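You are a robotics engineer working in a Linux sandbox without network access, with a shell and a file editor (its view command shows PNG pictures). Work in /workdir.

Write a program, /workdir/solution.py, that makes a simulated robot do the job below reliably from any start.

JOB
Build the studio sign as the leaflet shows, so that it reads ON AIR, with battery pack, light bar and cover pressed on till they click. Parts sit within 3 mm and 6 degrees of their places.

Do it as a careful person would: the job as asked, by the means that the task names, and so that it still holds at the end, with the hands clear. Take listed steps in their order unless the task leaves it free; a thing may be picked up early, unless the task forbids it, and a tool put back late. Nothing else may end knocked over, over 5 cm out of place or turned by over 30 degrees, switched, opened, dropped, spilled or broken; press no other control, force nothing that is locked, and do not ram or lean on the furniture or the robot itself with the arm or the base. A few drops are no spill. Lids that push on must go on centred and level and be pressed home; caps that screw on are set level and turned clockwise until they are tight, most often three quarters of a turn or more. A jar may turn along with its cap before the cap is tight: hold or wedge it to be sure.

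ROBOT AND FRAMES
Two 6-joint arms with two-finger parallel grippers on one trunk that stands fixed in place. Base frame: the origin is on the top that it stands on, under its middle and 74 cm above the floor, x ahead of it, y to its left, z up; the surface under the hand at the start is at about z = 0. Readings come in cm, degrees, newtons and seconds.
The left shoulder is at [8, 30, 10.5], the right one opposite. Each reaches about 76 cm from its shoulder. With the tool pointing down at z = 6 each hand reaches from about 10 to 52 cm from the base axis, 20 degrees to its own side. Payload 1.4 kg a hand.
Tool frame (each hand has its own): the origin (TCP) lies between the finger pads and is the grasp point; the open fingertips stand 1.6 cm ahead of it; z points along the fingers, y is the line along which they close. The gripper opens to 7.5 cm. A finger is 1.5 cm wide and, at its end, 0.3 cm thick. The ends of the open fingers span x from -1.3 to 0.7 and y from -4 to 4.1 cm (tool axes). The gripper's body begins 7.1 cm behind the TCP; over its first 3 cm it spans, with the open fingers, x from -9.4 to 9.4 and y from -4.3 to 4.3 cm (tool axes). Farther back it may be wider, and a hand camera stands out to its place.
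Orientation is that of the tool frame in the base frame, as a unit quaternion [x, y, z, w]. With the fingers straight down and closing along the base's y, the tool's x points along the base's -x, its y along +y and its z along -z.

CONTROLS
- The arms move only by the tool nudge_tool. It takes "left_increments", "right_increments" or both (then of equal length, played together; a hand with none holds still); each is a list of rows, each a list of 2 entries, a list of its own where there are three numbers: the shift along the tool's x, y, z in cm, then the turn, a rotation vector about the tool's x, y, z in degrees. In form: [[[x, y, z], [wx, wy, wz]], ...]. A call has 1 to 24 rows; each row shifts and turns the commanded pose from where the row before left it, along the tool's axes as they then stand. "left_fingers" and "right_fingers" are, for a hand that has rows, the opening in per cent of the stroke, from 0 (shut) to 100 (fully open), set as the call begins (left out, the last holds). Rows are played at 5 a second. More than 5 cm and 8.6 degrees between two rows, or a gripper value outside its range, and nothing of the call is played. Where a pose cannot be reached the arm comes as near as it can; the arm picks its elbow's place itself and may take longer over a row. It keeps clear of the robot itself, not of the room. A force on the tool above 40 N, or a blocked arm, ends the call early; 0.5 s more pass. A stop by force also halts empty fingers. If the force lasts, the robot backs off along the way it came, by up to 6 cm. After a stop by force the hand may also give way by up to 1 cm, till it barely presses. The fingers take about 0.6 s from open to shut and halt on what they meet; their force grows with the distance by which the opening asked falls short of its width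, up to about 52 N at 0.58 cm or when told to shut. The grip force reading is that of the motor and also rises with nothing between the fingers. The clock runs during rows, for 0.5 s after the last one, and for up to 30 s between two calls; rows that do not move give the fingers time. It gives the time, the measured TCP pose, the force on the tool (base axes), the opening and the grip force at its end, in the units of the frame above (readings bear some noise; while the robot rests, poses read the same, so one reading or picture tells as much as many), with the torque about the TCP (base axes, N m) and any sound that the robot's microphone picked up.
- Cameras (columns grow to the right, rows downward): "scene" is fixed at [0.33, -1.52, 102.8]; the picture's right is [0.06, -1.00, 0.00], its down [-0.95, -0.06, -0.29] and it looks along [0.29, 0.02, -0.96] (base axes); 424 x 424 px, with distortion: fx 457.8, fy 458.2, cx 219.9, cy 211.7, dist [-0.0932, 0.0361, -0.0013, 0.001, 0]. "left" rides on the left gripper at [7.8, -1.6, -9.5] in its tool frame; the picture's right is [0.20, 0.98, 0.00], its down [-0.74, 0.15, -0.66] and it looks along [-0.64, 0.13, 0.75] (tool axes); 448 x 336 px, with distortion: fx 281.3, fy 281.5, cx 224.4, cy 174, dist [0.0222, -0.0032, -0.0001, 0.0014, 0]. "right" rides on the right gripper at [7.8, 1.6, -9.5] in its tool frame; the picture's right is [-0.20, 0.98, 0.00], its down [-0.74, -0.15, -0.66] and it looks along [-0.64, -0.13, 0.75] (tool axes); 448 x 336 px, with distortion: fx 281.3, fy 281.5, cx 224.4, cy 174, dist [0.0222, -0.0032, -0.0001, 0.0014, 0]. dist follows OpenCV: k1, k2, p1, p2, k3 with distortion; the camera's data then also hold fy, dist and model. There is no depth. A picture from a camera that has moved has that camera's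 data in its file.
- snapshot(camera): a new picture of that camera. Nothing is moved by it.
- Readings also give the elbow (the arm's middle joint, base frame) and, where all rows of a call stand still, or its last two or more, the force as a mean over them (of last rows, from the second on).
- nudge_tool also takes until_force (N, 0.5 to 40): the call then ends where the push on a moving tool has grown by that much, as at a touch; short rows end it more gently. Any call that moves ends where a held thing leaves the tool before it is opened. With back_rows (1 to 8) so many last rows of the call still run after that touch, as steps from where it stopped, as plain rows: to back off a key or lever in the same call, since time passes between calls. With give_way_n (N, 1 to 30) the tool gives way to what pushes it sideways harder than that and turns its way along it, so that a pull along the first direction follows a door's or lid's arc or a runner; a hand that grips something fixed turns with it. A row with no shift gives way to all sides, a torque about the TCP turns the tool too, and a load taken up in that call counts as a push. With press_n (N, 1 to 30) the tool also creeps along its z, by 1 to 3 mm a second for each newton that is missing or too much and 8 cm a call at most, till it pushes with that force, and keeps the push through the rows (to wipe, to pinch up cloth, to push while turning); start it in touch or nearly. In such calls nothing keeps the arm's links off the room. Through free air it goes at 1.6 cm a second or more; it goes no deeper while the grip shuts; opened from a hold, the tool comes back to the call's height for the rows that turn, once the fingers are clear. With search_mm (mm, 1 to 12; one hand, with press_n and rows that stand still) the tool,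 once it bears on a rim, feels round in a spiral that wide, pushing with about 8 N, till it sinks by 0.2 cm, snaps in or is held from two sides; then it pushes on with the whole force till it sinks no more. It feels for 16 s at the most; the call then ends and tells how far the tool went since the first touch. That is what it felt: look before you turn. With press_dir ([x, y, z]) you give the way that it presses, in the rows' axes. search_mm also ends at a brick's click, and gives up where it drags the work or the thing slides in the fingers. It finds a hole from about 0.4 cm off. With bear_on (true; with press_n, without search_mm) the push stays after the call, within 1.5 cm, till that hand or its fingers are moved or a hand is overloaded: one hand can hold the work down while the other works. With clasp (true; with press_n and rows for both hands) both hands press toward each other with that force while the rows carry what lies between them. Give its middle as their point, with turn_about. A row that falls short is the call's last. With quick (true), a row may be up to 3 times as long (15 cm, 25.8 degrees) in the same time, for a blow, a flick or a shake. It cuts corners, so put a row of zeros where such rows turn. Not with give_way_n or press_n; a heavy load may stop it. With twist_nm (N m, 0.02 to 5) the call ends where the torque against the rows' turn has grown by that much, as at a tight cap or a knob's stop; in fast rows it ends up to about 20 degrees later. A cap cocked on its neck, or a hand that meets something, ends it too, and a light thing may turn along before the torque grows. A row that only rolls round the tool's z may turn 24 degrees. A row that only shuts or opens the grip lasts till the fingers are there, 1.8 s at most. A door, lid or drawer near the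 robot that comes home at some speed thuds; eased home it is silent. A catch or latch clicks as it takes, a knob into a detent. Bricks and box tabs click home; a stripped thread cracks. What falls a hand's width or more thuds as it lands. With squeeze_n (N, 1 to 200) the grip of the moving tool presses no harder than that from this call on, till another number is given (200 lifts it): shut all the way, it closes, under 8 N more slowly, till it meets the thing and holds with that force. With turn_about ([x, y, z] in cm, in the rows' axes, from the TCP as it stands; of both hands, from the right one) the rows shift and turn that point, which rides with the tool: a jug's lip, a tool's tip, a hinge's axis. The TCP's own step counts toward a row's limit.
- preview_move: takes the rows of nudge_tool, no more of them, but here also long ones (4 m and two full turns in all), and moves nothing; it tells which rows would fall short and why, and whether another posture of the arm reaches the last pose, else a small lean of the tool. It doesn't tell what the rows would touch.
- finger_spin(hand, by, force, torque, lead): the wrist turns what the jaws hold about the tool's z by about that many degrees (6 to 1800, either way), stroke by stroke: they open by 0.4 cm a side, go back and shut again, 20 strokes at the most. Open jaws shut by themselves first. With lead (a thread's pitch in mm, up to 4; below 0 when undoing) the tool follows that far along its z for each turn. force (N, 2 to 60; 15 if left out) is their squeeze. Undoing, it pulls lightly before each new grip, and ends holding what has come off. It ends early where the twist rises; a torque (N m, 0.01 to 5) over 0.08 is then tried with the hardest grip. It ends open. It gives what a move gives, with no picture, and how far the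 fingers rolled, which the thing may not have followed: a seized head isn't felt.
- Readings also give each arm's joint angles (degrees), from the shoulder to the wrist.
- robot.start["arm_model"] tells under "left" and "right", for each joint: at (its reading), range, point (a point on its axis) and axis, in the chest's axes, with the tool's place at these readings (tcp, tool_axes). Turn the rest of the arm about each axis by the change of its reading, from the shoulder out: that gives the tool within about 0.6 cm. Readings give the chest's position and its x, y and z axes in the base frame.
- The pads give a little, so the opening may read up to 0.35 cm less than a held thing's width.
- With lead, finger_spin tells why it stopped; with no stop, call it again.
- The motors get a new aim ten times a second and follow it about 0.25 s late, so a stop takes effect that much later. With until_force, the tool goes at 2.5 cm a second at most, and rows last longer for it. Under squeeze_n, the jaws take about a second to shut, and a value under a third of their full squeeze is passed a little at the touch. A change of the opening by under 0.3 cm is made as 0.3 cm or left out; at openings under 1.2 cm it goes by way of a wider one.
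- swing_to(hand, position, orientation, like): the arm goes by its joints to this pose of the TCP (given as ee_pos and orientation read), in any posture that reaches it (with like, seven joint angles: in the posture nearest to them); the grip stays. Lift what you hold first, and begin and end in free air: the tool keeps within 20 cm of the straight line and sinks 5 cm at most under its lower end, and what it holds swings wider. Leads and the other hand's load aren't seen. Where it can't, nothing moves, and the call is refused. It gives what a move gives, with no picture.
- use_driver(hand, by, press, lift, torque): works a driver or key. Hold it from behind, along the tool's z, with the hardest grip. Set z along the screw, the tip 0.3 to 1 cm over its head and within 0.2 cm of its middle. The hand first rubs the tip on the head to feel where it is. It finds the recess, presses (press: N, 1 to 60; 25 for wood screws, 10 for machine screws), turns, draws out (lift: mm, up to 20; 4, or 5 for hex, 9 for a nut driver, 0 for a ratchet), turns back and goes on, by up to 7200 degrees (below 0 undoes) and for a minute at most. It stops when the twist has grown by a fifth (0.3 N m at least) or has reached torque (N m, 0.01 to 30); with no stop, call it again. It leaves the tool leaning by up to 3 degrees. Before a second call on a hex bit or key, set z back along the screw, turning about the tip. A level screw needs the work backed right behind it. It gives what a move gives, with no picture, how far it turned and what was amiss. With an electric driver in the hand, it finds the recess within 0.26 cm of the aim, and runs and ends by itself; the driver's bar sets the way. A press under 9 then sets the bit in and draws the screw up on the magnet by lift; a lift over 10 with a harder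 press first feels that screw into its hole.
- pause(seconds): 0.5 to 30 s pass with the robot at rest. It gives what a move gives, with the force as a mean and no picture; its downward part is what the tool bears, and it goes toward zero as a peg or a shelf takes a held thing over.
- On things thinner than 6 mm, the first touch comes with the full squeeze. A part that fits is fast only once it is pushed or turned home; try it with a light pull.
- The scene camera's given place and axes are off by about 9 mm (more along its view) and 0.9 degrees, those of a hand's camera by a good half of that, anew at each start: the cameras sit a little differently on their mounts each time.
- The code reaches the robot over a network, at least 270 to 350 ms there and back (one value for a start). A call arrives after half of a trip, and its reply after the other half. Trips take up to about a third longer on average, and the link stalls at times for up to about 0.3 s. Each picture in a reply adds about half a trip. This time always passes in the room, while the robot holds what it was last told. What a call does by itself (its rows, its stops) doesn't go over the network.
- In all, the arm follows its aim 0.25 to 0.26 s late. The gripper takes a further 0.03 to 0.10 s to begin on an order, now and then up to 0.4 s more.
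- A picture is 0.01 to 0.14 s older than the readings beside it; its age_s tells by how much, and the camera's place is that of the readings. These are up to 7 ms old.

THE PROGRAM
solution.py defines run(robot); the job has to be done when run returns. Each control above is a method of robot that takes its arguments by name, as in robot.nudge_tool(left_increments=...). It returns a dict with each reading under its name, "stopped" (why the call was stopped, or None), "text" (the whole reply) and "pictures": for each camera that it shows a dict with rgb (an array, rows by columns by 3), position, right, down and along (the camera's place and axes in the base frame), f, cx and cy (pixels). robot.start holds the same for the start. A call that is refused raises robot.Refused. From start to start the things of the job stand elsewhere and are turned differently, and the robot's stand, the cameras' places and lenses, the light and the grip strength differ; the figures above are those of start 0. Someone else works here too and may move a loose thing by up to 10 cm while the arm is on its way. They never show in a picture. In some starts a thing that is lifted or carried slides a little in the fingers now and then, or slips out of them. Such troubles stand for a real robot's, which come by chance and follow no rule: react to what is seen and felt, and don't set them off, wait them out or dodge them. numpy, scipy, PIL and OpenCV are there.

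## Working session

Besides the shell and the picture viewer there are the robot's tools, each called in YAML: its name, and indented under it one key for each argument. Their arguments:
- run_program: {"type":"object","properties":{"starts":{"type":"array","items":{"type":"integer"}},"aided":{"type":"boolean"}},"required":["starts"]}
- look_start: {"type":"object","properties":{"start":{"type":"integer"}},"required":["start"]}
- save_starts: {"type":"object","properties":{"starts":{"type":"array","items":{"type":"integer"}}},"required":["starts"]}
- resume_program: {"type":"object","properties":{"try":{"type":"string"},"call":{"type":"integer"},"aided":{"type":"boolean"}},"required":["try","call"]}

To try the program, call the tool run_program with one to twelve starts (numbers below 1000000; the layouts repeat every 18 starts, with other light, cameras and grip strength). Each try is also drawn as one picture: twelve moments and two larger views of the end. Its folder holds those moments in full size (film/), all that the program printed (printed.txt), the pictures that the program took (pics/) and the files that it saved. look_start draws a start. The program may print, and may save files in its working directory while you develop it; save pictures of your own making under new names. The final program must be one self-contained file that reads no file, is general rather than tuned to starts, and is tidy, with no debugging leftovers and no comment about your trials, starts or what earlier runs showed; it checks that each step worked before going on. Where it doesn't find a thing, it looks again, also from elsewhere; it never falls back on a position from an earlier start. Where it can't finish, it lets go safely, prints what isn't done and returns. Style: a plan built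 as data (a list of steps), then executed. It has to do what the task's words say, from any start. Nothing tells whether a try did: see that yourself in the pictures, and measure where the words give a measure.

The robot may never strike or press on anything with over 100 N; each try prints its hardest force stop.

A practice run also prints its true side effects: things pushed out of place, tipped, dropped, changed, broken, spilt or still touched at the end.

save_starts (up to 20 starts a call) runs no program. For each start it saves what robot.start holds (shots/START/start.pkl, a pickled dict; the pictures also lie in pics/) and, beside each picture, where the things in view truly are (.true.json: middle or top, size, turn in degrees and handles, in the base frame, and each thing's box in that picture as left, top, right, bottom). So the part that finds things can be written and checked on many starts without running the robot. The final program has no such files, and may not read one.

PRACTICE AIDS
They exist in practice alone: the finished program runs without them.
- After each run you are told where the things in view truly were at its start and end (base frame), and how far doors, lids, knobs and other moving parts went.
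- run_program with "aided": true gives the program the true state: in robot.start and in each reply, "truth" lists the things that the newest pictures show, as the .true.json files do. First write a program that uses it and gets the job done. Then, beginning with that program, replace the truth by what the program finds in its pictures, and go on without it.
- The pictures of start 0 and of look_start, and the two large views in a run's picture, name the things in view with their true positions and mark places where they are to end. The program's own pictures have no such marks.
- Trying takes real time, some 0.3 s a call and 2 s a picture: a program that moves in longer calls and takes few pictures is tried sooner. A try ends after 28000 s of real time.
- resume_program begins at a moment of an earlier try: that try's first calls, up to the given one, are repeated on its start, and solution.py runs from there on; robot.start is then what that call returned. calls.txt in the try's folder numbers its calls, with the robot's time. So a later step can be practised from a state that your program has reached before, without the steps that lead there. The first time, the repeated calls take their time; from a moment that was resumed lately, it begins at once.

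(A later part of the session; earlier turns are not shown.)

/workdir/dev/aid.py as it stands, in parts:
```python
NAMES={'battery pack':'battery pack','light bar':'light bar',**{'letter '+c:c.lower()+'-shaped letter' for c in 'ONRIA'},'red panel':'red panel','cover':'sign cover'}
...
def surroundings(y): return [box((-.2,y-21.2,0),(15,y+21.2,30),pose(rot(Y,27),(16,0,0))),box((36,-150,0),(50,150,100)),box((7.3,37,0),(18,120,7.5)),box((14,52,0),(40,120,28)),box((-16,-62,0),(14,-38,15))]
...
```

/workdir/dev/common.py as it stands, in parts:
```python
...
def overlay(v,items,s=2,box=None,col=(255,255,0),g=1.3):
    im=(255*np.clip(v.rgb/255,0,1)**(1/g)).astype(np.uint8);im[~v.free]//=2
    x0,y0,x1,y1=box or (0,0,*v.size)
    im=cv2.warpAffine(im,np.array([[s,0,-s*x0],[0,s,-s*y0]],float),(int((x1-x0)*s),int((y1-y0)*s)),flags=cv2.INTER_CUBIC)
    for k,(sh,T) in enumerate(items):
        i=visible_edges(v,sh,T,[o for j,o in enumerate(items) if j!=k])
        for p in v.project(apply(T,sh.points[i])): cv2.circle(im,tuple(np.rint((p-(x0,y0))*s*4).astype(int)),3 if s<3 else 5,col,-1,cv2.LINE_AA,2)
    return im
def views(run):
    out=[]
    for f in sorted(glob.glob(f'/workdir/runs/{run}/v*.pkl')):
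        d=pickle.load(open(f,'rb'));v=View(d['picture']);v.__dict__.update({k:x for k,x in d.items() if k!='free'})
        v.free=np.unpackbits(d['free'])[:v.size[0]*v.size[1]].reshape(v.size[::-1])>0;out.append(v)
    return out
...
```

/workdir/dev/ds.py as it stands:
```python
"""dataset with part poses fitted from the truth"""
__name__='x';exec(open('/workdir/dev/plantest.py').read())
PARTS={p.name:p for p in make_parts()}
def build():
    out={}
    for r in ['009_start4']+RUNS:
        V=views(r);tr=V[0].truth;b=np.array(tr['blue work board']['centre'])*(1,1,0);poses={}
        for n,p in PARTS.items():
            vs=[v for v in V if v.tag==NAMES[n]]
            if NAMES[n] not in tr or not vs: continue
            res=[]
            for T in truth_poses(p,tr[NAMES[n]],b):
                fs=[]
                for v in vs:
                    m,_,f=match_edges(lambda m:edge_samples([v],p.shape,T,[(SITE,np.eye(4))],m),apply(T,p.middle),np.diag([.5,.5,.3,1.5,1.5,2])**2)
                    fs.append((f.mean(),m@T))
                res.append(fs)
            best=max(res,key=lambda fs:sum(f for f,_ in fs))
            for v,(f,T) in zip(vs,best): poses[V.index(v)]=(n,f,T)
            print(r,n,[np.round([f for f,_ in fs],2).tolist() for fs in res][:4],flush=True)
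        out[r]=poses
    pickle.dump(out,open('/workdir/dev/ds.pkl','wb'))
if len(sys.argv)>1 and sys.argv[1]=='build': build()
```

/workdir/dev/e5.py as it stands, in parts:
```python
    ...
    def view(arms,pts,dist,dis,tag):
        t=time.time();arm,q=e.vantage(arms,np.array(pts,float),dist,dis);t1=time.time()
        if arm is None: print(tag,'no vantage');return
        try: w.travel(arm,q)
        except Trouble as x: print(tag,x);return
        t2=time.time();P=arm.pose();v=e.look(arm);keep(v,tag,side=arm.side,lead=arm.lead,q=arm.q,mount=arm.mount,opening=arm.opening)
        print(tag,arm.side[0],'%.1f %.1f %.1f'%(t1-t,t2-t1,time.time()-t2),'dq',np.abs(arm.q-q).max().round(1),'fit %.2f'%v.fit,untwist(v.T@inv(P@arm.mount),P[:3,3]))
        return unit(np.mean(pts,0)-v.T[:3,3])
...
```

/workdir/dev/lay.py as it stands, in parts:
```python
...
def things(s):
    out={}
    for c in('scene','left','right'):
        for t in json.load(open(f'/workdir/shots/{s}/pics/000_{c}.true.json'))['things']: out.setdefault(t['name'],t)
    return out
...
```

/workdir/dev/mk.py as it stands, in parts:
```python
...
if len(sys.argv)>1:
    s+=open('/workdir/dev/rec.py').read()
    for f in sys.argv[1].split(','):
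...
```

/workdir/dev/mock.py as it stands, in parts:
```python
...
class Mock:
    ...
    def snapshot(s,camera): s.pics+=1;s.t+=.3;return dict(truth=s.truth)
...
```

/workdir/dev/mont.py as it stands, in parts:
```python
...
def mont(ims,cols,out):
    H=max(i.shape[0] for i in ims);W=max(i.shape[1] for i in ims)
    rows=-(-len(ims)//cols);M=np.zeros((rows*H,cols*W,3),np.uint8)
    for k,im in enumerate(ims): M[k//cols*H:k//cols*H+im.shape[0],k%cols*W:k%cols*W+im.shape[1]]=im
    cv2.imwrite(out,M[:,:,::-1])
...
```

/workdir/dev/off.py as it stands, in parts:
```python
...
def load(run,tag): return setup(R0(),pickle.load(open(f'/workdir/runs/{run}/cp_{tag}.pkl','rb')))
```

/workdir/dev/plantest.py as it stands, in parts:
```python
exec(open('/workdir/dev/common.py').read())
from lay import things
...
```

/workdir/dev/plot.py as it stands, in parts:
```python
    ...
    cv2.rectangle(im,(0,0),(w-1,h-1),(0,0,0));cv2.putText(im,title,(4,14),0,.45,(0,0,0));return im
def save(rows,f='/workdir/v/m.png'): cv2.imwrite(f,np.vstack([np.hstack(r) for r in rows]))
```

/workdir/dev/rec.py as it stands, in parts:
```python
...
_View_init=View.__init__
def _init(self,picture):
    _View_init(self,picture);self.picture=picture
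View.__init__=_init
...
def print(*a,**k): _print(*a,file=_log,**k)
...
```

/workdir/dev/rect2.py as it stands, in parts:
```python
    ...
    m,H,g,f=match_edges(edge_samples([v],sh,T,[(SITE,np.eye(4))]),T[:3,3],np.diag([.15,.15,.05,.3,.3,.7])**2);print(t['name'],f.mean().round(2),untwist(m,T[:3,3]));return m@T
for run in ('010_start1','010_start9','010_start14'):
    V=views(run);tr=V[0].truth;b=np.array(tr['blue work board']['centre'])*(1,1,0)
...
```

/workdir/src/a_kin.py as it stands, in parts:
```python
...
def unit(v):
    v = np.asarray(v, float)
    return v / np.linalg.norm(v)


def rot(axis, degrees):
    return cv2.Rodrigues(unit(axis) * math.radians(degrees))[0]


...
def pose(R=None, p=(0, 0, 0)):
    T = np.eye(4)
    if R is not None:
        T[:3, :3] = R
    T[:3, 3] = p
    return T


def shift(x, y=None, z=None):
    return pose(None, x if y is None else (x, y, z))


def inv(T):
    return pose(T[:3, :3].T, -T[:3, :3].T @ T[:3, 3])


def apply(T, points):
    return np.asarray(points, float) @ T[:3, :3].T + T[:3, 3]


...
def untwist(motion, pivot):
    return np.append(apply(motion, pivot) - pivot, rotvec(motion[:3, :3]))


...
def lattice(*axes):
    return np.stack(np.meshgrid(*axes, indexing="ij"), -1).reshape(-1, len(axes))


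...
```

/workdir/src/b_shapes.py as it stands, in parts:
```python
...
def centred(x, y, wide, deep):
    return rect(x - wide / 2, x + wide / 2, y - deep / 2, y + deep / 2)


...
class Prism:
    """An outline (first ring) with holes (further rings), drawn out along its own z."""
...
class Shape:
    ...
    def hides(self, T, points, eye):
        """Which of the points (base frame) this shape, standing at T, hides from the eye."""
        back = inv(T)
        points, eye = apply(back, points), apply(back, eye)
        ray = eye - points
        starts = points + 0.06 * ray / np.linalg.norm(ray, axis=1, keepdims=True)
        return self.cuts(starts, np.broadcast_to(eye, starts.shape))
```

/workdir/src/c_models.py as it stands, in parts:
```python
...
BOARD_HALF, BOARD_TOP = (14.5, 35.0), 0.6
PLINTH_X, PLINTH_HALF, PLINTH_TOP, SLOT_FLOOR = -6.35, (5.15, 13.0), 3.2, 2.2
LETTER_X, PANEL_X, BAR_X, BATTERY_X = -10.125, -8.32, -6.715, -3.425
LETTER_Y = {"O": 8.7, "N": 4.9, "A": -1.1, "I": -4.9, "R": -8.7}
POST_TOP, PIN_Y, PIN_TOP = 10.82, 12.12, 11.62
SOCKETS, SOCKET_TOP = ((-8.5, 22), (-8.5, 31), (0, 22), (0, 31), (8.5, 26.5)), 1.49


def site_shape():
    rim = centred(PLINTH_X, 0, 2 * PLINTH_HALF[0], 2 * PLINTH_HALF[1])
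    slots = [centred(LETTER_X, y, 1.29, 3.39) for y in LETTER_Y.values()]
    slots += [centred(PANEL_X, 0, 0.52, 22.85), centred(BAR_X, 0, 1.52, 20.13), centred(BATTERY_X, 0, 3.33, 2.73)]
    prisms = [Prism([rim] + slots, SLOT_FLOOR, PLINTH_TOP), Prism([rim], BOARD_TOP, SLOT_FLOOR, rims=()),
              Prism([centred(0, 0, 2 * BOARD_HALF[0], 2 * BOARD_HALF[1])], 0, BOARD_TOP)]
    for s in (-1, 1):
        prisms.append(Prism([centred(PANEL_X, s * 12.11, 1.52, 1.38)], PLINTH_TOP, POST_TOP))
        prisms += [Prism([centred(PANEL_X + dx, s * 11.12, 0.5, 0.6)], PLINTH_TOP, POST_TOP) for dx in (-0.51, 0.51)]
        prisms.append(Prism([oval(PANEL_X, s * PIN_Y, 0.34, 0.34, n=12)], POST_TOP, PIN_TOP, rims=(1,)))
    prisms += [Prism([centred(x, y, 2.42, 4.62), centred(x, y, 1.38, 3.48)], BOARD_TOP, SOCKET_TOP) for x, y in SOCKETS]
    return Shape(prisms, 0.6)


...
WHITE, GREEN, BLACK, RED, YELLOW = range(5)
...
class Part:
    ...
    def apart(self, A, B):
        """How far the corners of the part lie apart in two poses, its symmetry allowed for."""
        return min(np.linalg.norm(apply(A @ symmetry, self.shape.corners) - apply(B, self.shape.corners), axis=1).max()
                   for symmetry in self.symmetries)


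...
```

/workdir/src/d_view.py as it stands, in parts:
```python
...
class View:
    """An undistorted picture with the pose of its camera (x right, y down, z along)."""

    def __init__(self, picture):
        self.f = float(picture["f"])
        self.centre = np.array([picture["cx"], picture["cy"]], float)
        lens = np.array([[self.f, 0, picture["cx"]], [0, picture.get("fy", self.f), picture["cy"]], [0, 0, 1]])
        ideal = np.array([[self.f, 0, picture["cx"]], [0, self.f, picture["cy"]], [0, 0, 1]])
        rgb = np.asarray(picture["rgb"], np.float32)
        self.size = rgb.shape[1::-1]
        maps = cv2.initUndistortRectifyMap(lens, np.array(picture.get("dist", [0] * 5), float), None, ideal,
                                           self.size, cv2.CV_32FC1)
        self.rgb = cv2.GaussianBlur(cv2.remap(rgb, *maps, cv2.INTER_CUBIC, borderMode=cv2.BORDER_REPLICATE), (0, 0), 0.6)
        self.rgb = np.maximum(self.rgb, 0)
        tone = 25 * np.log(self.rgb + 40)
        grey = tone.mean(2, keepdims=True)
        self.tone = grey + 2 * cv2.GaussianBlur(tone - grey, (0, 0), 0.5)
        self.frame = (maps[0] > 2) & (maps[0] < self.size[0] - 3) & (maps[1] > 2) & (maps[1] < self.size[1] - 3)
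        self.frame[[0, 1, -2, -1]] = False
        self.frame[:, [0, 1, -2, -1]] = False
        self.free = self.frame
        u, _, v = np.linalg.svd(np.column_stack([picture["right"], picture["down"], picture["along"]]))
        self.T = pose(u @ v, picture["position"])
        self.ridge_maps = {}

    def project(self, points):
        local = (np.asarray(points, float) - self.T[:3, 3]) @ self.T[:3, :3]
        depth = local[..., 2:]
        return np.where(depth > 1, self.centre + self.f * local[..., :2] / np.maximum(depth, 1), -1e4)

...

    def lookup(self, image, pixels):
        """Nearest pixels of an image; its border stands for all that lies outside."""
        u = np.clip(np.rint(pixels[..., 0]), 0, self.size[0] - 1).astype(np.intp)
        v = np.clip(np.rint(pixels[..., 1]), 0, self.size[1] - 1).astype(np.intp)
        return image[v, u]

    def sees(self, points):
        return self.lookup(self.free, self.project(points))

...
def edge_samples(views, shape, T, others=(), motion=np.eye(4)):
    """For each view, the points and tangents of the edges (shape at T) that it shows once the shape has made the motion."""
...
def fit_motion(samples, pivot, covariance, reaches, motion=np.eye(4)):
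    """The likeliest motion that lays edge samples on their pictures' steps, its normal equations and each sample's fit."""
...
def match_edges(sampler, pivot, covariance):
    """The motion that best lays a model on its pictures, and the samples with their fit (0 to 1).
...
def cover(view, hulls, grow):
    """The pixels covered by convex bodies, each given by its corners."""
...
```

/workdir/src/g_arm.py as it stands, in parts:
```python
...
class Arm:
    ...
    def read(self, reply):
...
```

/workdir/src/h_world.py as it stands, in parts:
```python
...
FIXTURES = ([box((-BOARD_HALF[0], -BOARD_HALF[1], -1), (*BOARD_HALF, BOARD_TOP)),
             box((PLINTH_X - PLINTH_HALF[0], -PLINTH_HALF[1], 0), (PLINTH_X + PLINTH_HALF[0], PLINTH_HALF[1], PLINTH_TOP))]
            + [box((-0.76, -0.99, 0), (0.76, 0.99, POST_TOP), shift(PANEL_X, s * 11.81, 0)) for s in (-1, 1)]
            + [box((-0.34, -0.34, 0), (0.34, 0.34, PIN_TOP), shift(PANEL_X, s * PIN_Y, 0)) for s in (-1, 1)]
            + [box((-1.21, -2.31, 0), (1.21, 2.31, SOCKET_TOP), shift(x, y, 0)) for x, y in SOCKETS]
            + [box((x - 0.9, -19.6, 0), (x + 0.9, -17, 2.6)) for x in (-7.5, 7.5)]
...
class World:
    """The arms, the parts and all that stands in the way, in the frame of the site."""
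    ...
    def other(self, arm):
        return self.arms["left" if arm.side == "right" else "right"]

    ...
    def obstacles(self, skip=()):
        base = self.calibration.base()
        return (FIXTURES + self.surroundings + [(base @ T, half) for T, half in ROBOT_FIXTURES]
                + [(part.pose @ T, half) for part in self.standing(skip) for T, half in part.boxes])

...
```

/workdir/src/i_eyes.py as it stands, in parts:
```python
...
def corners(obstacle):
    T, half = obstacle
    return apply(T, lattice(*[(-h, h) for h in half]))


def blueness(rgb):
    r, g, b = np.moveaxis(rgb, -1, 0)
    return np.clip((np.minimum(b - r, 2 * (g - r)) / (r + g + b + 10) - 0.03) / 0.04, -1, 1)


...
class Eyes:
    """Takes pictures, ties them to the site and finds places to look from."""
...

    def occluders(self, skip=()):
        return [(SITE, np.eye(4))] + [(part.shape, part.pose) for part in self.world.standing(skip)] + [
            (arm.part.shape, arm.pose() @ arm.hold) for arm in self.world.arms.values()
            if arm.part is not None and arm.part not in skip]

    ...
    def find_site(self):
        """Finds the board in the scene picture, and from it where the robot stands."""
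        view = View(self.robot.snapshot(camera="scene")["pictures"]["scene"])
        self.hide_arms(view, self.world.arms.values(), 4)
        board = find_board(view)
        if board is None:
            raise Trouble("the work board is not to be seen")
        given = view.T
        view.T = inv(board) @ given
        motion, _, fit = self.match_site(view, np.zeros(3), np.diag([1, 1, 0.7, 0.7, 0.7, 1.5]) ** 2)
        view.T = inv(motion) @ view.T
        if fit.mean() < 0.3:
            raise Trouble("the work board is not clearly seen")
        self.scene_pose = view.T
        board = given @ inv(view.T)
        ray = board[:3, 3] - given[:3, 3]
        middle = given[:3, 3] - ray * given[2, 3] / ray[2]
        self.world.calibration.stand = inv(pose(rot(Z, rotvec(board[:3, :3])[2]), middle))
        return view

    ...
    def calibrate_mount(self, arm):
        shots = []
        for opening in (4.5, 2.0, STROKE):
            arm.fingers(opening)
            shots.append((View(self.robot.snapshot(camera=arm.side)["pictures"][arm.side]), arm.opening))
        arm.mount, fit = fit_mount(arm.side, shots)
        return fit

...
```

```bash
cd /workdir; cat > src/k_find.py <<'E'


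# ---------------------------------------------------------------- finding the parts

LOOSE = np.diag([0.35, 0.35, 0.35, 3, 3, 6]) ** 2
VIEW_ERROR = np.diag([0.1, 0.1, 0.1, 0.4, 0.4, 0.4]) ** 2


def ramp(values, no, yes):
    return np.clip(2 * (values - no) / (yes - no) - 1, -1, 1)


def tints(rgb):
    """Warmth, greenness and lightness, on a log scale."""
    r, g, b = np.moveaxis(np.log(rgb + 4), -1, 0)
    return np.stack([r - b, g - (r + b) / 2, (r + g + b) / 3], -1)


def ground(points):
    """The height of the table, the board or the plinth under points."""
    on_plinth = (np.abs(points[..., :2] - (PLINTH_X, 0)) < PLINTH_HALF).all(-1)
    return np.where(on_plinth, PLINTH_TOP, BOARD_TOP * (np.abs(points[..., :2]) < BOARD_HALF).all(-1))


def skin(view, part, T):
    """The nearest point of the part's body in each small patch of the picture, and its paint.

    The metal bar mirrors what is round it, so only its upper face counts.
    """
    points, paint = apply(T, part.body), part.paint
    if part.lamps is not None:
        upper = apply(inv(T), points + part.grain * Z)
        upper = ((upper < part.shape.low) | (upper > part.shape.high)).any(1)
        points, paint = points[upper], paint[upper]
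    distance = np.linalg.norm(points - view.T[:3, 3], axis=1)
    order = distance.argsort()
    patches = np.floor(view.project(points[order]) / (1.5 * part.grain * view.f / distance.mean()))
    nearest = order[np.unique(patches @ (1, 1e5), return_index=True)[1]]
    return points[nearest], paint[nearest]


def painted(view, points, paint):
    """How much the picture looks like the paint at each of the points."""
    return view.lookup(view.likeness, view.project(points))[..., np.arange(len(paint)), paint]


class Guess:
    """A pose that a part may be in, rated by the views that it has been fitted to."""

    def __init__(self, part, T, doubt=LOOSE):
        self.part, self.T, self.doubt = part, T, doubt
        self.merit, self.edges, self.colour, self.views = 0, 0, 0, 0

    def refine(self, view, others, thorough=False):
        part, start, pivot = self.part, self.T, apply(self.T, self.part.middle)
        pixels_per_cm = view.f / np.linalg.norm(pivot - view.T[:3, 3])

        def sampler(motion):
            return edge_samples([view], part.shape, start, others, motion)

        if thorough:
            motion = match_edges(sampler, pivot, self.doubt)[0]
        else:
            reaches = [r for r in (8, 6, 4, 4) if r < 0.5 * pixels_per_cm] + [3, 3]
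            motion = fit_motion(sampler(np.eye(4)), pivot, self.doubt, reaches)[0]
        motion, H, _, fit = fit_motion(sampler(motion), pivot, self.doubt, (2, 2), motion)
        step, prior = untwist(motion, pivot), np.linalg.inv(self.doubt)
        self.T, self.doubt = motion @ start, np.linalg.inv(prior + H / 4) + 2 * VIEW_ERROR
        self.rate(view, others, fit)
        self.merit -= 0.05 * step @ prior @ step
        return self

    def rate(self, view, others, fit):
        part, eye = self.part, view.T[:3, 3]
        points, paint = skin(view, part, self.T)
        shown = view.sees(points)
        for shape, T in others:
            shown &= ~shape.hides(T, points, eye)
        colour = painted(view, points[shown], paint[shown])
        self.edges, self.colour, self.shown = fit.sum() / max(len(fit), 20), colour.sum() / max(len(colour), 20), shown.mean()
        self.area, self.line = colour.sum() * (1.5 * part.grain) ** 2, (fit - 0.4).sum() * 1.2 * part.grain
        self.merit += self.area + 0.3 * self.line
        if part.lamps is not None and self.T[:3, 2] @ unit(eye - self.T[:3, 3]) > 0.2:
            lamps = apply(self.T, part.lamps)
            self.merit += painted(view, lamps, np.full(len(lamps), YELLOW)).sum()
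        self.views += 1


def rough_guesses(view, part, spot, reach):
    """For each way of resting and each turn, the place near a spot where the part's paint suits the picture best."""
    steps = np.arange(-reach, reach + 0.01, 1.5 * part.grain)
    places = lattice(spot[0] + steps, spot[1] + steps, [0])
    places[:, 2] = ground(places)
    middle, found = places[len(places) // 2], []
    for rest in part.rests:
        half_turn = len(part.symmetries) > 1 and abs(rest[2, 2]) > 0.9
        for turn in range(0, 180 if half_turn else 360, 4 if part.long else 10):
            T = pose(rot(Z, turn)) @ rest
            points, paint = skin(view, part, shift(middle) @ T)
            pixels = view.project((points - middle + places[:, None]).astype(np.float32))
            scores = view.lookup(view.likeness, pixels, paint).sum(1)
            found.append((scores.max(), shift(places[scores.argmax()]) @ T))
    return [Guess(part, T) for _, T in sorted(found, key=lambda option: -option[0])]


def distinct(guesses, apart, count):
    kept = []
    for guess in guesses:
        if len(kept) < count and all(guess.part is not other.part or guess.part.apart(guess.T, other.T) > apart for other in kept):
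            kept.append(guess)
    return kept


class Finder:
    """Finds loose parts by their colour and tells them apart by their shape."""

    def __init__(self, world, eyes):
        self.world, self.eyes = world, eyes
        self.blues = {"scene": [], "left": [], "right": []}

    def study(self, view, sought):
        """Rates every pixel for each paint, from -1 to 1; what is known to stand there gets no more than 0."""
        tint, blue = tints(view.rgb), (blueness(view.rgb) > 0.9) & view.free
        if blue.sum() > 2000 or not self.blues[view.camera]:
            self.blues[view.camera].append(np.median(tint[blue], 0) if blue.any() else (-0.4, 0.03, 4.5))
        warm, green, light = np.moveaxis(tint - np.median(self.blues[view.camera], 0), -1, 0)
        board = ~cover(view, [corners(FIXTURES[1])], 3) & cover(view, [corners(FIXTURES[0])[1::2] * (0.97, 0.99, 1)], 0)
        grey = np.minimum.reduce([ramp(warm, 0.18, 0.36), ramp(warm - 0.25 * board, 0.8, 0.66), ramp(np.abs(green), 0.16, 0.08)])
        likeness = np.stack([np.minimum(grey, ramp(light, -0.8, -0.4)), ramp(green, 0.15, 0.35),
                             np.maximum(np.minimum(grey, ramp(light, 0.2, -0.2)), ramp(light, -0.5, -0.9)),
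                             ramp(green, -0.2, -0.45), np.minimum(ramp(green, 0.04, 0.14), ramp(warm, 0.4, 0.6))], -1)
        known = [corners(b) for b in self.world.obstacles(sought)[2:]] + [apply(shift(0, 0, z), slot) for slot in SLOTS for z in (0, -1)]
        ceiling = np.where(cover(view, known, 1), 0, 1)[..., None]
        view.likeness = (np.minimum(likeness, ceiling) * view.free[..., None]).astype(np.float32)
        view.lightness = light
        return view
E
python3 - <<'E'
p='/workdir/src/d_view.py';s=open(p).read()
s=s.replace('''    def lookup(self, image, pixels):
        """Nearest pixels of an image; its border stands for all that lies outside."""''','''    def lookup(self, image, pixels, *layer):
        """Nearest pixels of an image; its border stands for all that lies outside."""''').replace("        return image[v, u]\n","        return image[(v, u, *layer)]\n")
s=s.replace('''    def __init__(self, picture):
        self.f =''','''    def __init__(self, picture, camera):
        self.camera, self.f = camera,''').replace("camera, float(picture","camera, float(picture")
open(p,'w').write(s)
p='/workdir/src/k_find.py';s=open(p).read()
s=s.replace("view.lookup(view.likeness, view.project(points))[..., np.arange(len(paint)), paint]","view.lookup(view.likeness, view.project(points), paint)")
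open(p,'w').write(s)
p='/workdir/src/c_models.py';s=open(p).read()
old=s[s.index("def site_shape"):s.index("    prisms = [Prism([rim] + slots")]
s=s.replace(old,'''def site_shape():
    rim = centred(PLINTH_X, 0, 2 * PLINTH_HALF[0], 2 * PLINTH_HALF[1])
''').replace("[rim] + slots","[rim] + SLOTS")
s=s.replace('''SOCKETS, SOCKET_TOP =''','''SLOTS = ([centred(LETTER_X, y, 1.29, 3.39) for y in LETTER_Y.values()]
         + [centred(PANEL_X, 0, 0.52, 22.85), centred(BAR_X, 0, 1.52, 20.13), centred(BATTERY_X, 0, 3.33, 2.73)])
SOCKETS, SOCKET_TOP =''')
open(p,'w').write(s)
p='/workdir/src/k_find.py';s=open(p).read()
s=s.replace("[apply(shift(0, 0, z), slot) for slot in SLOTS for z in (0, -1)]","[[(*xy, PLINTH_TOP) for xy in slot] for slot in SLOTS]")
open(p,'w').write(s)
p='/workdir/src/i_eyes.py';s=open(p).read()
s=s.replace('''View(self.robot.snapshot(camera="scene")["pictures"]["scene"])''','''self.picture("scene")''').replace('''View(self.robot.snapshot(camera=arm.side)["pictures"][arm.side])''','self.picture(arm.side)')
s=s.replace('''    def occluders(self, skip=()):''','''    def picture(self, camera):
        return View(self.robot.snapshot(camera=camera)["pictures"][camera], camera)

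    def occluders(self, skip=()):''')
open(p,'w').write(s)
p='/workdir/dev/common.py';s=open(p).read()
s=s.replace("View(d['picture'])","View(d['picture'],d.get('side','scene'))");open(p,'w').write(s)
p='/workdir/dev/rec.py';s=open(p).read()
s=s.replace("""def _init(self,picture):
    _View_init(self,picture)""","""def _init(self,picture,camera):
    _View_init(self,picture,camera)""");open(p,'w').write(s)
E
grep -n "self.camera" src/d_view.py
cat > dev/ft.py <<'E'
"""offline test of the close-up identification"""
import sys;A=sys.argv[1:];sys.argv=['x']
exec(open('/workdir/dev/ds.py').read())
DS=pickle.load(open('/workdir/dev/ds.pkl','rb'))
class R0: start=pickle.load(open('/workdir/shots/0/start.pkl','rb'))
def world(r):
    V=views(r);tr=V[0].truth;b=np.array(tr['blue work board']['centre'])*(1,1,0);w=World(R0());w.calibration.stand=shift(-b);w.parts=PARTS
    L=things(int(r.split('start')[1])%18).get('studio sign leaflet');w.surroundings=surroundings(L['centre'][1]-b[1] if L else 0)
    e=Eyes(None,w);f=Finder(w,e)
    for v in V: f.study(v,[])
    return V,tr,b,w,e,f
if A and A[0]=='id':
  rng=np.random.default_rng(0);out=[]
  for r in list(DS)[int(A[1])::2]:
    V,tr,b,w,e,f=world(r)
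    for i,(n,f0,T0) in DS[r].items():
        if A[2] not in n: continue
        v=V[i];t=time.time();spot=np.array(tr[NAMES[n]]['centre'])-b+rng.normal(size=3)*.7
        parts=[p for p in PARTS.values() if p.name==n or 'letter' in n and 'letter' in p.name];others=e.occluders()
        G=[g.refine(v,others) for p in parts for g in distinct(rough_guesses(v,p,spot,2.4),.9,10)];t1=time.time()-t
        G=distinct(sorted(G,key=lambda g:-g.merit),1,8)
        g=G[0];ok=g.part.name==n and g.part.apart(g.T,T0)<1
        print(r[4:],i,n[-5:],'%.2f'%f0,'OK ' if ok else 'BAD','%.2f'%g.part.apart(g.T,T0),' | '.join(f"{g.part.name[-1]} {g.T[2,2]:.1f} m{g.merit:.1f} a{g.area:.1f} l{g.line:.0f} e{g.edges:.2f} c{g.colour:.2f}" for g in G[:2]),'%.1fs'%t1,flush=True)
E
export OMP_NUM_THREADS=1 OPENBLAS_NUM_THREADS=1; (python3 dev/ft.py id 0 letter > /tmp/a0.txt 2>&1 &  python3 dev/ft.py id 1 letter > /tmp/a1.txt 2>&1; wait); cat /tmp/a0.txt /tmp/a1.txt
```

```text
12:        self.camera, self.f = camera, float(picture["f"])
start4 5 ter O 0.83 OK  0.02 O -0.0 m25.3 a19.5 l19 e0.83 c0.95 | R -0.0 m14.4 a15.2 l-3 e0.35 c0.71 3.1s
start4 6 ter O 0.78 OK  0.04 O 0.0 m23.1 a18.1 l17 e0.79 c0.93 | R 0.0 m14.8 a13.2 l6 e0.52 c0.61 3.3s
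start4 7 ter N 0.66 OK  0.96 N 1.0 m9.5 a6.2 l11 e0.65 c0.45 | N 1.0 m7.5 a5.8 l5 e0.52 c0.44 3.6s
start4 8 ter N 0.83 OK  0.02 N 1.0 m18.9 a11.9 l24 e0.83 c0.69 | N 1.0 m12.2 a9.1 l11 e0.61 c0.53 3.0s
start4 13 ter R 0.82 OK  0.07 R 1.0 m23.9 a18.2 l19 e0.80 c1.00 | N 1.0 m18.2 a16.5 l6 e0.53 c0.82 3.5s
start4 14 ter R 0.86 OK  0.05 R 1.0 m21.4 a15.0 l22 e0.86 c0.84 | O 1.0 m17.0 a14.6 l8 e0.60 c0.80 3.6s
start4 11 ter I 0.74 OK  0.04 I 1.0 m15.7 a11.8 l13 e0.75 c0.98 | A -0.2 m9.6 a10.8 l-4 e0.29 c0.92 3.4s
start4 12 ter I 0.72 OK  0.02 I 1.0 m15.4 a11.3 l14 e0.72 c0.94 | I 1.0 m10.1 a11.0 l-3 e0.32 c0.93 3.1s
start4 9 ter A 0.83 OK  0.03 A 1.0 m12.2 a7.3 l17 e0.83 c0.55 | R -0.0 m7.7 a7.9 l-1 e0.38 c0.58 3.4s
start4 10 ter A 0.84 OK  0.03 A 1.0 m20.3 a15.2 l17 e0.83 c0.98 | A 0.0 m16.4 a16.5 l-0 e0.39 c0.93 3.6s
start12 5 ter O 0.86 OK  0.02 O 1.0 m20.4 a14.9 l18 e0.86 c0.95 | R 1.0 m16.3 a13.9 l8 e0.58 c0.87 3.5s
start12 6 ter O 0.80 OK  0.01 O 1.0 m19.1 a13.8 l18 e0.81 c0.75 | O 1.0 m12.2 a12.1 l0 e0.41 c0.67 3.5s
start12 7 ter N 0.74 OK  0.16 N 0.0 m27.2 a21.6 l19 e0.76 c1.00 | N 0.0 m19.7 a16.7 l10 e0.59 c0.79 3.2s
start12 8 ter N 0.73 OK  0.18 N 0.0 m24.3 a19.3 l17 e0.73 c0.87 | N 0.0 m21.6 a18.9 l9 e0.58 c0.84 3.4s
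start12 13 ter R 0.69 OK  0.46 R 1.0 m8.3 a4.9 l12 e0.67 c0.42 | O 1.0 m7.4 a4.4 l10 e0.67 c0.38 3.6s
start12 14 ter R 0.77 OK  0.03 R 1.0 m23.7 a18.8 l17 e0.77 c0.94 | R -0.0 m16.8 a17.8 l-3 e0.32 c0.90 3.6s
start12 11 ter I 0.64 OK  0.01 I 1.0 m14.5 a11.5 l10 e0.65 c1.00 | A -0.3 m12.0 a11.5 l2 e0.47 c1.00 3.3s
start12 12 ter I 0.77 OK  0.03 I 1.0 m16.1 a11.4 l16 e0.77 c0.86 | I 0.0 m10.3 a10.5 l-0 e0.39 c0.80 3.3s
start12 9 ter A 0.84 OK  0.04 A 1.0 m12.5 a7.3 l18 e0.84 c0.53 | A -0.0 m7.7 a8.3 l-2 e0.35 c0.68 3.0s
start12 10 ter A 0.72 OK  0.18 A 1.0 m15.2 a11.4 l13 e0.73 c0.98 | R 1.0 m10.1 a9.5 l2 e0.45 c0.75 2.9s
start15 5 ter O 0.76 OK  0.06 O 1.0 m15.4 a11.0 l15 e0.76 c0.61 | R 1.0 m11.0 a9.8 l4 e0.49 c0.54 3.5s
start15 6 ter O 0.88 OK  0.02 O 1.0 m23.0 a17.2 l20 e0.88 c1.00 | R 0.0 m15.2 a16.8 l-5 e0.28 c0.83 3.3s
start15 7 ter N 0.85 OK  0.10 N -0.0 m25.8 a20.8 l17 e0.85 c0.99 | N -0.0 m17.3 a15.0 l8 e0.59 c0.73 2.6s
start15 8 ter N 0.83 OK  0.01 N -0.0 m23.6 a18.3 l19 e0.84 c0.99 | N -0.0 m17.2 a14.6 l10 e0.63 c0.81 3.1s
start15 13 ter R 0.78 BAD 8.94 R -0.0 m16.7 a18.2 l-5 e0.29 c0.93 | R -0.0 m15.9 a18.6 l-9 e0.21 c0.96 3.2s
start15 14 ter R 0.84 OK  0.10 R 1.0 m19.4 a13.6 l19 e0.84 c1.00 | N 1.0 m15.3 a13.3 l7 e0.54 c0.97 3.2s
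start15 11 ter I 0.80 OK  0.07 I 1.0 m15.5 a11.8 l13 e0.78 c0.93 | I 1.0 m9.7 a10.7 l-3 e0.31 c0.78 3.5s
start15 12 ter I 0.67 OK  0.03 I 1.0 m10.3 a7.1 l11 e0.67 c0.58 | A -0.3 m6.2 a6.0 l1 e0.42 c0.54 3.5s
start15 9 ter A 0.79 OK  0.15 A -0.0 m22.8 a17.9 l16 e0.77 c0.98 | R -0.0 m13.1 a12.9 l1 e0.41 c0.61 3.2s
start15 10 ter A 0.84 OK  0.04 A -0.0 m20.7 a15.5 l18 e0.83 c0.89 | N 0.0 m11.2 a9.9 l4 e0.48 c0.45 3.2s
start3 5 ter O 0.78 OK  0.01 O 1.0 m22.3 a17.5 l16 e0.78 c1.00 | R 1.0 m15.6 a14.1 l5 e0.50 c0.76 3.4s
start3 6 ter O 0.86 BAD 7.11 A -0.0 m9.8 a10.3 l-2 e0.36 c0.93 | O 1.0 m9.5 a8.3 l4 e0.54 c0.97 3.1s
start3 7 ter N 0.83 BAD 4.27 N 1.0 m7.8 a5.1 l10 e0.70 c0.45 | N 1.0 m7.4 a5.0 l9 e0.67 c0.44 3.6s
start3 8 ter N 0.81 OK  0.17 N 1.0 m23.0 a17.9 l17 e0.77 c0.94 | N 1.0 m16.3 a14.2 l7 e0.55 c0.76 3.6s
start3 13 ter R 0.71 OK  0.17 R -0.0 m23.7 a19.5 l14 e0.72 c1.00 | R 0.0 m15.5 a15.1 l2 e0.44 c0.73 2.9s
start3 11 ter I 0.69 OK  0.06 I 0.0 m18.2 a14.4 l13 e0.70 c1.00 | I -0.1 m9.4 a11.2 l-6 e0.25 c0.88 3.2s
start3 12 ter I 0.75 OK  0.08 I -0.0 m16.6 a13.2 l12 e0.68 c0.95 | A 0.0 m7.2 a8.0 l-2 e0.34 c0.47 3.4s
start3 9 ter A 0.71 BAD 1.14 R 1.0 m12.7 a12.5 l1 e0.42 c1.00 | N 1.0 m12.0 a11.5 l2 e0.45 c0.99 3.6s
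start3 10 ter A 0.80 OK  0.03 A 1.0 m17.3 a12.1 l17 e0.80 c0.74 | A 0.0 m12.8 a12.5 l2 e0.44 c0.75 3.6s
start9 5 ter O 0.80 OK  0.01 O 1.0 m21.6 a16.6 l17 e0.79 c0.96 | R 1.0 m15.7 a14.7 l3 e0.47 c0.83 3.3s
start9 6 ter O 0.77 OK  0.12 O 1.0 m14.9 a10.7 l14 e0.76 c0.66 | R 1.0 m12.2 a11.3 l3 e0.47 c0.71 3.3s
start9 7 ter N 0.87 OK  0.03 N 1.0 m16.1 a10.1 l20 e0.87 c0.59 | N 1.0 m8.8 a7.1 l6 e0.53 c0.42 3.4s
start9 8 ter N 0.79 BAD 0.84 O 1.0 m7.4 a5.2 l8 e0.61 c0.46 | R 1.0 m7.3 a5.0 l8 e0.61 c0.46 3.3s
start9 13 ter R 0.75 OK  0.16 R -0.1 m24.3 a19.3 l18 e0.82 c1.00 | O -0.1 m14.8 a14.2 l3 e0.47 c0.76 2.8s
start9 14 ter R 0.76 OK  0.18 R -0.1 m24.0 a19.2 l18 e0.76 c0.89 | R 0.0 m16.9 a18.9 l-6 e0.27 c0.85 3.2s
start9 11 ter I 0.70 OK  0.05 I 1.0 m13.8 a10.6 l11 e0.70 c1.00 | A -0.3 m9.3 a9.9 l-2 e0.35 c0.97 2.6s
start9 12 ter I 0.73 OK  0.10 I 1.0 m13.0 a9.3 l12 e0.71 c0.75 | A 1.0 m5.9 a6.3 l-1 e0.37 c0.46 2.6s
start9 9 ter A 0.20 BAD 6.46 A -0.2 m10.4 a7.5 l10 e0.65 c0.60 | R 0.0 m4.0 a5.2 l-4 e0.31 c0.40 2.4s
start9 10 ter A 0.28 BAD 5.70 A -0.3 m20.0 a15.7 l15 e0.77 c1.00 | A 0.0 m13.0 a13.5 l-2 e0.36 c0.73 2.7s
start1 5 ter O 0.80 OK  0.01 O 1.0 m22.3 a17.3 l17 e0.80 c1.00 | R 1.0 m15.5 a14.8 l3 e0.45 c0.77 3.3s
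start1 6 ter O 0.80 OK  0.15 O 1.0 m18.0 a13.3 l16 e0.80 c0.91 | R 1.0 m15.7 a13.0 l9 e0.60 c0.89 3.5s
start1 7 ter N 0.67 OK  0.17 N -0.0 m24.7 a21.5 l11 e0.67 c0.97 | N -0.0 m17.0 a17.1 l-0 e0.39 c0.79 2.9s
start1 8 ter N 0.72 OK  0.14 N -0.0 m18.5 a13.9 l15 e0.72 c0.82 | N 0.0 m14.3 a13.2 l4 e0.48 c0.71 2.8s
start1 13 ter R 0.72 OK  0.05 R -0.0 m25.3 a20.7 l16 e0.74 c1.00 | R -0.0 m15.0 a16.3 l-4 e0.30 c0.80 3.0s
start1 14 ter R 0.72 OK  0.02 R -0.0 m23.0 a18.1 l17 e0.72 c0.85 | R -0.0 m15.9 a16.1 l-1 e0.39 c0.78 3.3s
start1 11 ter I 0.72 OK  0.03 I 1.0 m12.6 a8.8 l13 e0.72 c0.65 | A 0.0 m8.0 a9.1 l-4 e0.30 c0.56 3.4s
start1 12 ter I 0.69 OK  0.14 I 1.0 m15.3 a12.1 l11 e0.68 c1.00 | I -0.1 m10.4 a11.2 l-3 e0.33 c0.99 3.3s
start1 9 ter A 0.82 OK  0.40 A 1.0 m11.2 a7.0 l14 e0.80 c0.60 | A -0.3 m8.7 a7.1 l6 e0.56 c0.67 3.0s
start1 10 ter A 0.75 OK  0.06 A 1.0 m15.9 a11.8 l14 e0.75 c0.85 | R 1.0 m12.1 a13.7 l-5 e0.28 c0.87 3.1s
start14 5 ter O 0.78 OK  0.06 O -0.1 m22.5 a18.4 l14 e0.77 c0.99 | R -0.0 m13.9 a12.7 l4 e0.49 c0.63 2.8s
start14 6 ter O 0.76 OK  0.17 O -0.1 m24.9 a19.6 l19 e0.82 c0.99 | O 0.0 m13.6 a15.1 l-5 e0.29 c0.74 2.9s
start14 7 ter N 0.76 OK  0.44 N -0.0 m19.9 a18.6 l5 e0.51 c0.88 | R -0.0 m16.8 a16.3 l3 e0.46 c0.81 2.8s
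start14 8 ter N 0.81 OK  0.03 N -0.0 m26.0 a20.2 l20 e0.81 c0.99 | N -0.0 m17.6 a15.7 l7 e0.53 c0.75 3.1s
start14 13 ter R 0.79 OK  0.00 R 1.0 m23.9 a18.1 l20 e0.79 c1.00 | R -0.0 m18.1 a19.3 l-4 e0.30 c0.97 3.5s
start14 14 ter R 0.82 OK  0.13 R 1.0 m14.6 a9.0 l19 e0.83 c0.65 | N 1.0 m11.3 a8.9 l8 e0.57 c0.64 3.4s
start14 11 ter I 0.79 OK  0.13 I 0.0 m17.1 a12.6 l15 e0.81 c0.99 | I -0.1 m7.0 a8.3 l-4 e0.27 c0.73 2.8s
start14 12 ter I 0.82 OK  0.03 I -0.0 m17.2 a12.0 l17 e0.82 c0.84 | A 0.0 m5.7 a6.0 l-1 e0.38 c0.37 3.4s
start14 9 ter A 0.77 BAD 6.58 O 0.0 m11.8 a10.3 l5 e0.64 c0.99 | A 1.0 m11.6 a9.4 l8 e0.78 c1.00 3.5s
start14 10 ter A 0.81 BAD 7.47 A -0.0 m17.3 a16.8 l2 e0.45 c0.98 | A 1.0 m12.9 a12.9 l0 e0.41 c0.94 3.3s
start2 5 ter O 0.82 OK  0.04 O 1.0 m20.1 a15.4 l16 e0.82 c0.90 | R 1.0 m13.7 a13.2 l2 e0.44 c0.74 3.4s
start2 6 ter O 0.84 OK  0.01 O 1.0 m21.9 a16.6 l18 e0.84 c1.00 | R 1.0 m17.6 a15.6 l7 e0.55 c0.95 3.2s
start2 7 ter N 0.85 BAD 1.28 N 1.0 m13.1 a12.2 l3 e0.46 c0.65 | N 1.0 m12.3 a12.8 l-2 e0.36 c0.67 3.5s
start2 8 ter N 0.81 OK  0.02 N 1.0 m15.7 a10.4 l18 e0.80 c0.60 | N 1.0 m11.3 a9.7 l6 e0.52 c0.57 3.4s
start2 13 ter R 0.81 OK  0.02 R 1.0 m19.6 a13.8 l20 e0.81 c0.69 | O 1.0 m14.4 a13.0 l5 e0.52 c0.68 3.3s
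start2 14 ter R 0.81 OK  0.00 R 1.0 m23.5 a17.7 l19 e0.81 c1.00 | O 1.0 m18.9 a17.2 l6 e0.54 c0.96 3.5s
start2 11 ter I 0.51 BAD 7.40 R -0.0 m14.1 a11.0 l11 e0.87 c0.97 | N 0.0 m13.7 a11.3 l8 e0.78 c1.00 2.4s
start2 12 ter I 0.28 BAD 6.39 I -0.1 m16.3 a12.7 l12 e0.71 c0.89 | I 0.0 m10.8 a12.2 l-5 e0.29 c0.90 3.2s
start2 9 ter A 0.75 OK  0.02 A 1.0 m20.1 a16.0 l14 e0.75 c0.98 | R -0.0 m14.9 a16.9 l-7 e0.23 c0.87 3.6s
start2 10 ter A 0.80 OK  0.03 A 1.0 m14.6 a10.1 l15 e0.80 c0.65 | A -0.3 m8.7 a9.3 l-2 e0.36 c0.73 3.4s
start8 5 ter O 0.58 OK  0.56 O 1.0 m10.5 a11.1 l-2 e0.35 c0.73 | A -0.0 m9.1 a11.0 l-6 e0.25 c0.72 3.3s
start8 6 ter O 0.69 OK  0.07 O 1.0 m20.2 a17.0 l11 e0.67 c0.95 | R 1.0 m14.5 a14.4 l1 e0.41 c0.83 3.5s
start8 7 ter N 0.58 BAD 0.21 R 1.0 m12.9 a12.4 l2 e0.44 c0.96 | N -1.0 m12.7 a12.6 l0 e0.41 c0.97 3.3s
start8 8 ter N 0.68 OK  0.03 N 1.0 m19.2 a14.7 l15 e0.68 c0.86 | N 1.0 m14.7 a13.8 l3 e0.46 c0.81 3.1s
start8 13 ter R 0.68 BAD 6.53 A -0.0 m13.5 a14.1 l-2 e0.36 c0.88 | R 1.0 m12.9 a13.8 l-3 e0.34 c0.77 3.5s
start8 14 ter R 0.61 OK  0.02 R 1.0 m18.5 a15.8 l9 e0.60 c0.87 | R 1.0 m13.5 a14.7 l-4 e0.32 c0.85 3.6s
start8 11 ter I 0.64 OK  0.34 I 1.0 m15.6 a13.5 l9 e0.62 c1.00 | I 1.0 m9.7 a11.7 l-7 e0.21 c0.90 3.5s
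start8 12 ter I 0.73 BAD 0.88 R 1.0 m8.1 a5.6 l8 e0.74 c0.53 | O -0.0 m8.1 a6.5 l5 e0.67 c0.68 3.4s
start8 9 ter A 0.71 OK  0.08 A 1.0 m15.6 a12.1 l12 e0.70 c0.80 | A -0.0 m11.8 a12.6 l-3 e0.32 c0.79 3.5s
start8 10 ter A 0.62 OK  0.04 A 1.0 m17.8 a15.2 l9 e0.62 c1.00 | R 0.0 m13.8 a15.8 l-7 e0.25 c0.89 3.1s
```

```bash
cd /workdir; cat > /tmp/t.py <<'E'
import sys;sys.argv=['x']
exec(open('/workdir/dev/ft.py').read())
ims=[]
for r,i in (('15',13),('3',6),('3',7),('3',9),('9',8),('14',9),('14',10),('2',7),('8',7),('8',13),('8',12),('2',11)):
    r='010_start'+r;V,tr,b,w,e,f=world(r);v=V[i];n,_,T=DS[r][i];c=v.project(apply(T,PARTS[n].middle));x0,y0=int(np.clip(c[0]-84,0,280)),int(np.clip(c[1]-84,0,168))
    a=overlay(v,[(PARTS[n].shape,T)],1.3,(x0,y0,x0+168,y0+168));L=cv2.resize(((v.likeness[y0:y0+168,x0:x0+168,0]+1)*127).astype(np.uint8),a.shape[:2])
    cv2.putText(a,f'{r[9:]} {i}',(4,16),0,.5,(0,255,255),1);ims.append(np.hstack([a,np.dstack([L]*3)]))
mont(ims,3,'/workdir/v/m.png')
E
python3 /tmp/t.py
```

```text
(no output)
```

View /workdir/v/m.png

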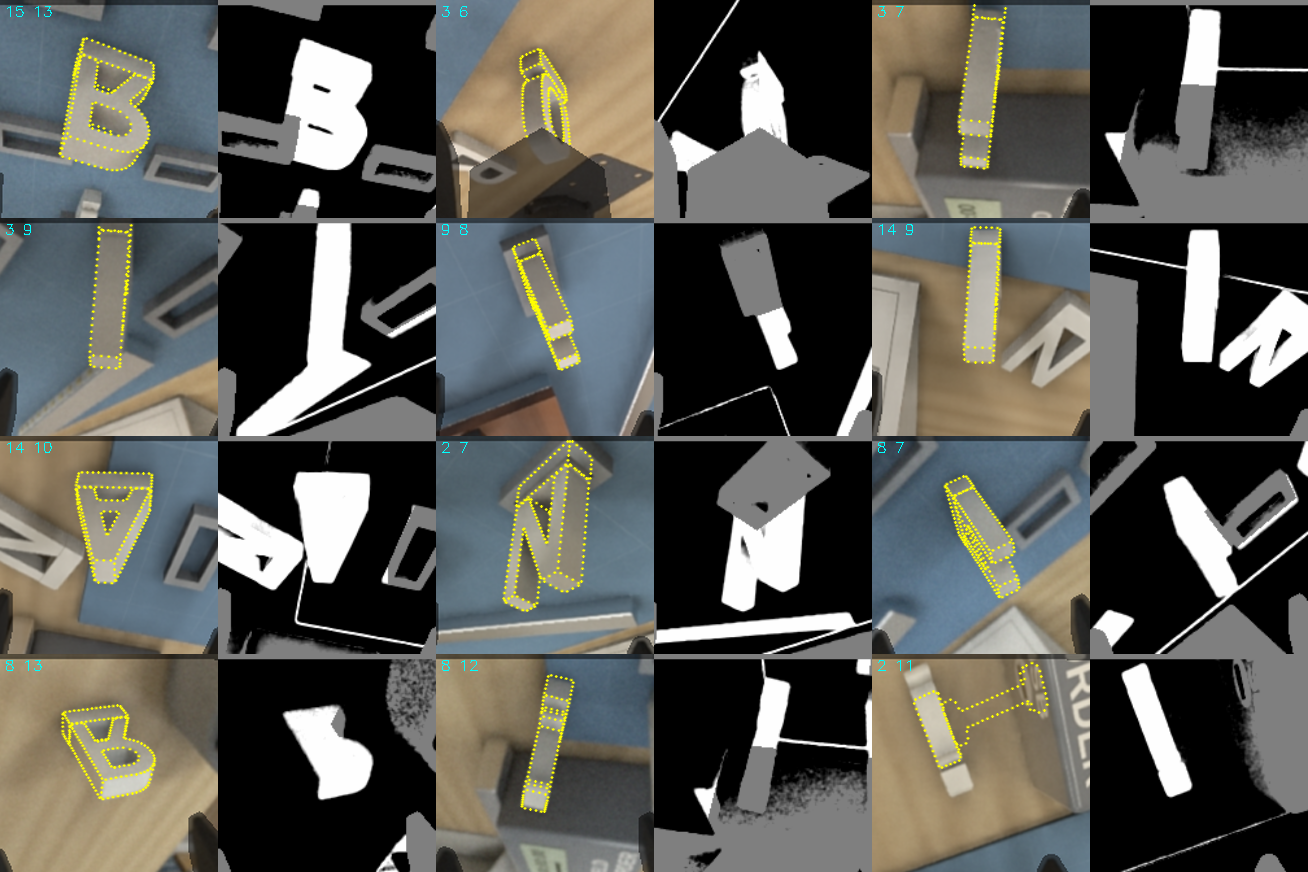

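```bash
cd /workdir; cat > /tmp/t.py <<'E'
import sys;sys.argv=['x']
exec(open('/workdir/dev/ft.py').read())
ims=[]
for r in list(DS):
    V,tr,b,w,e,f=world(r);v=V[0];L=np.clip(v.likeness,0,1)
    im=v.rgb*.35*np.where(v.free,1,.4)[...,None]+L[...,0:1]*np.where(v.lightness[...,None]>.45,(255,255,255),(60,120,255))+L[...,1:2]*(0,255,0)+L[...,2:3]*(90,60,0)+L[...,3:4]*(255,0,0)
    ims.append(np.clip(im,0,255).astype(np.uint8))
mont(ims,3,'/workdir/v/m.png')
E
python3 /tmp/t.py
```

```text
(no output)
```

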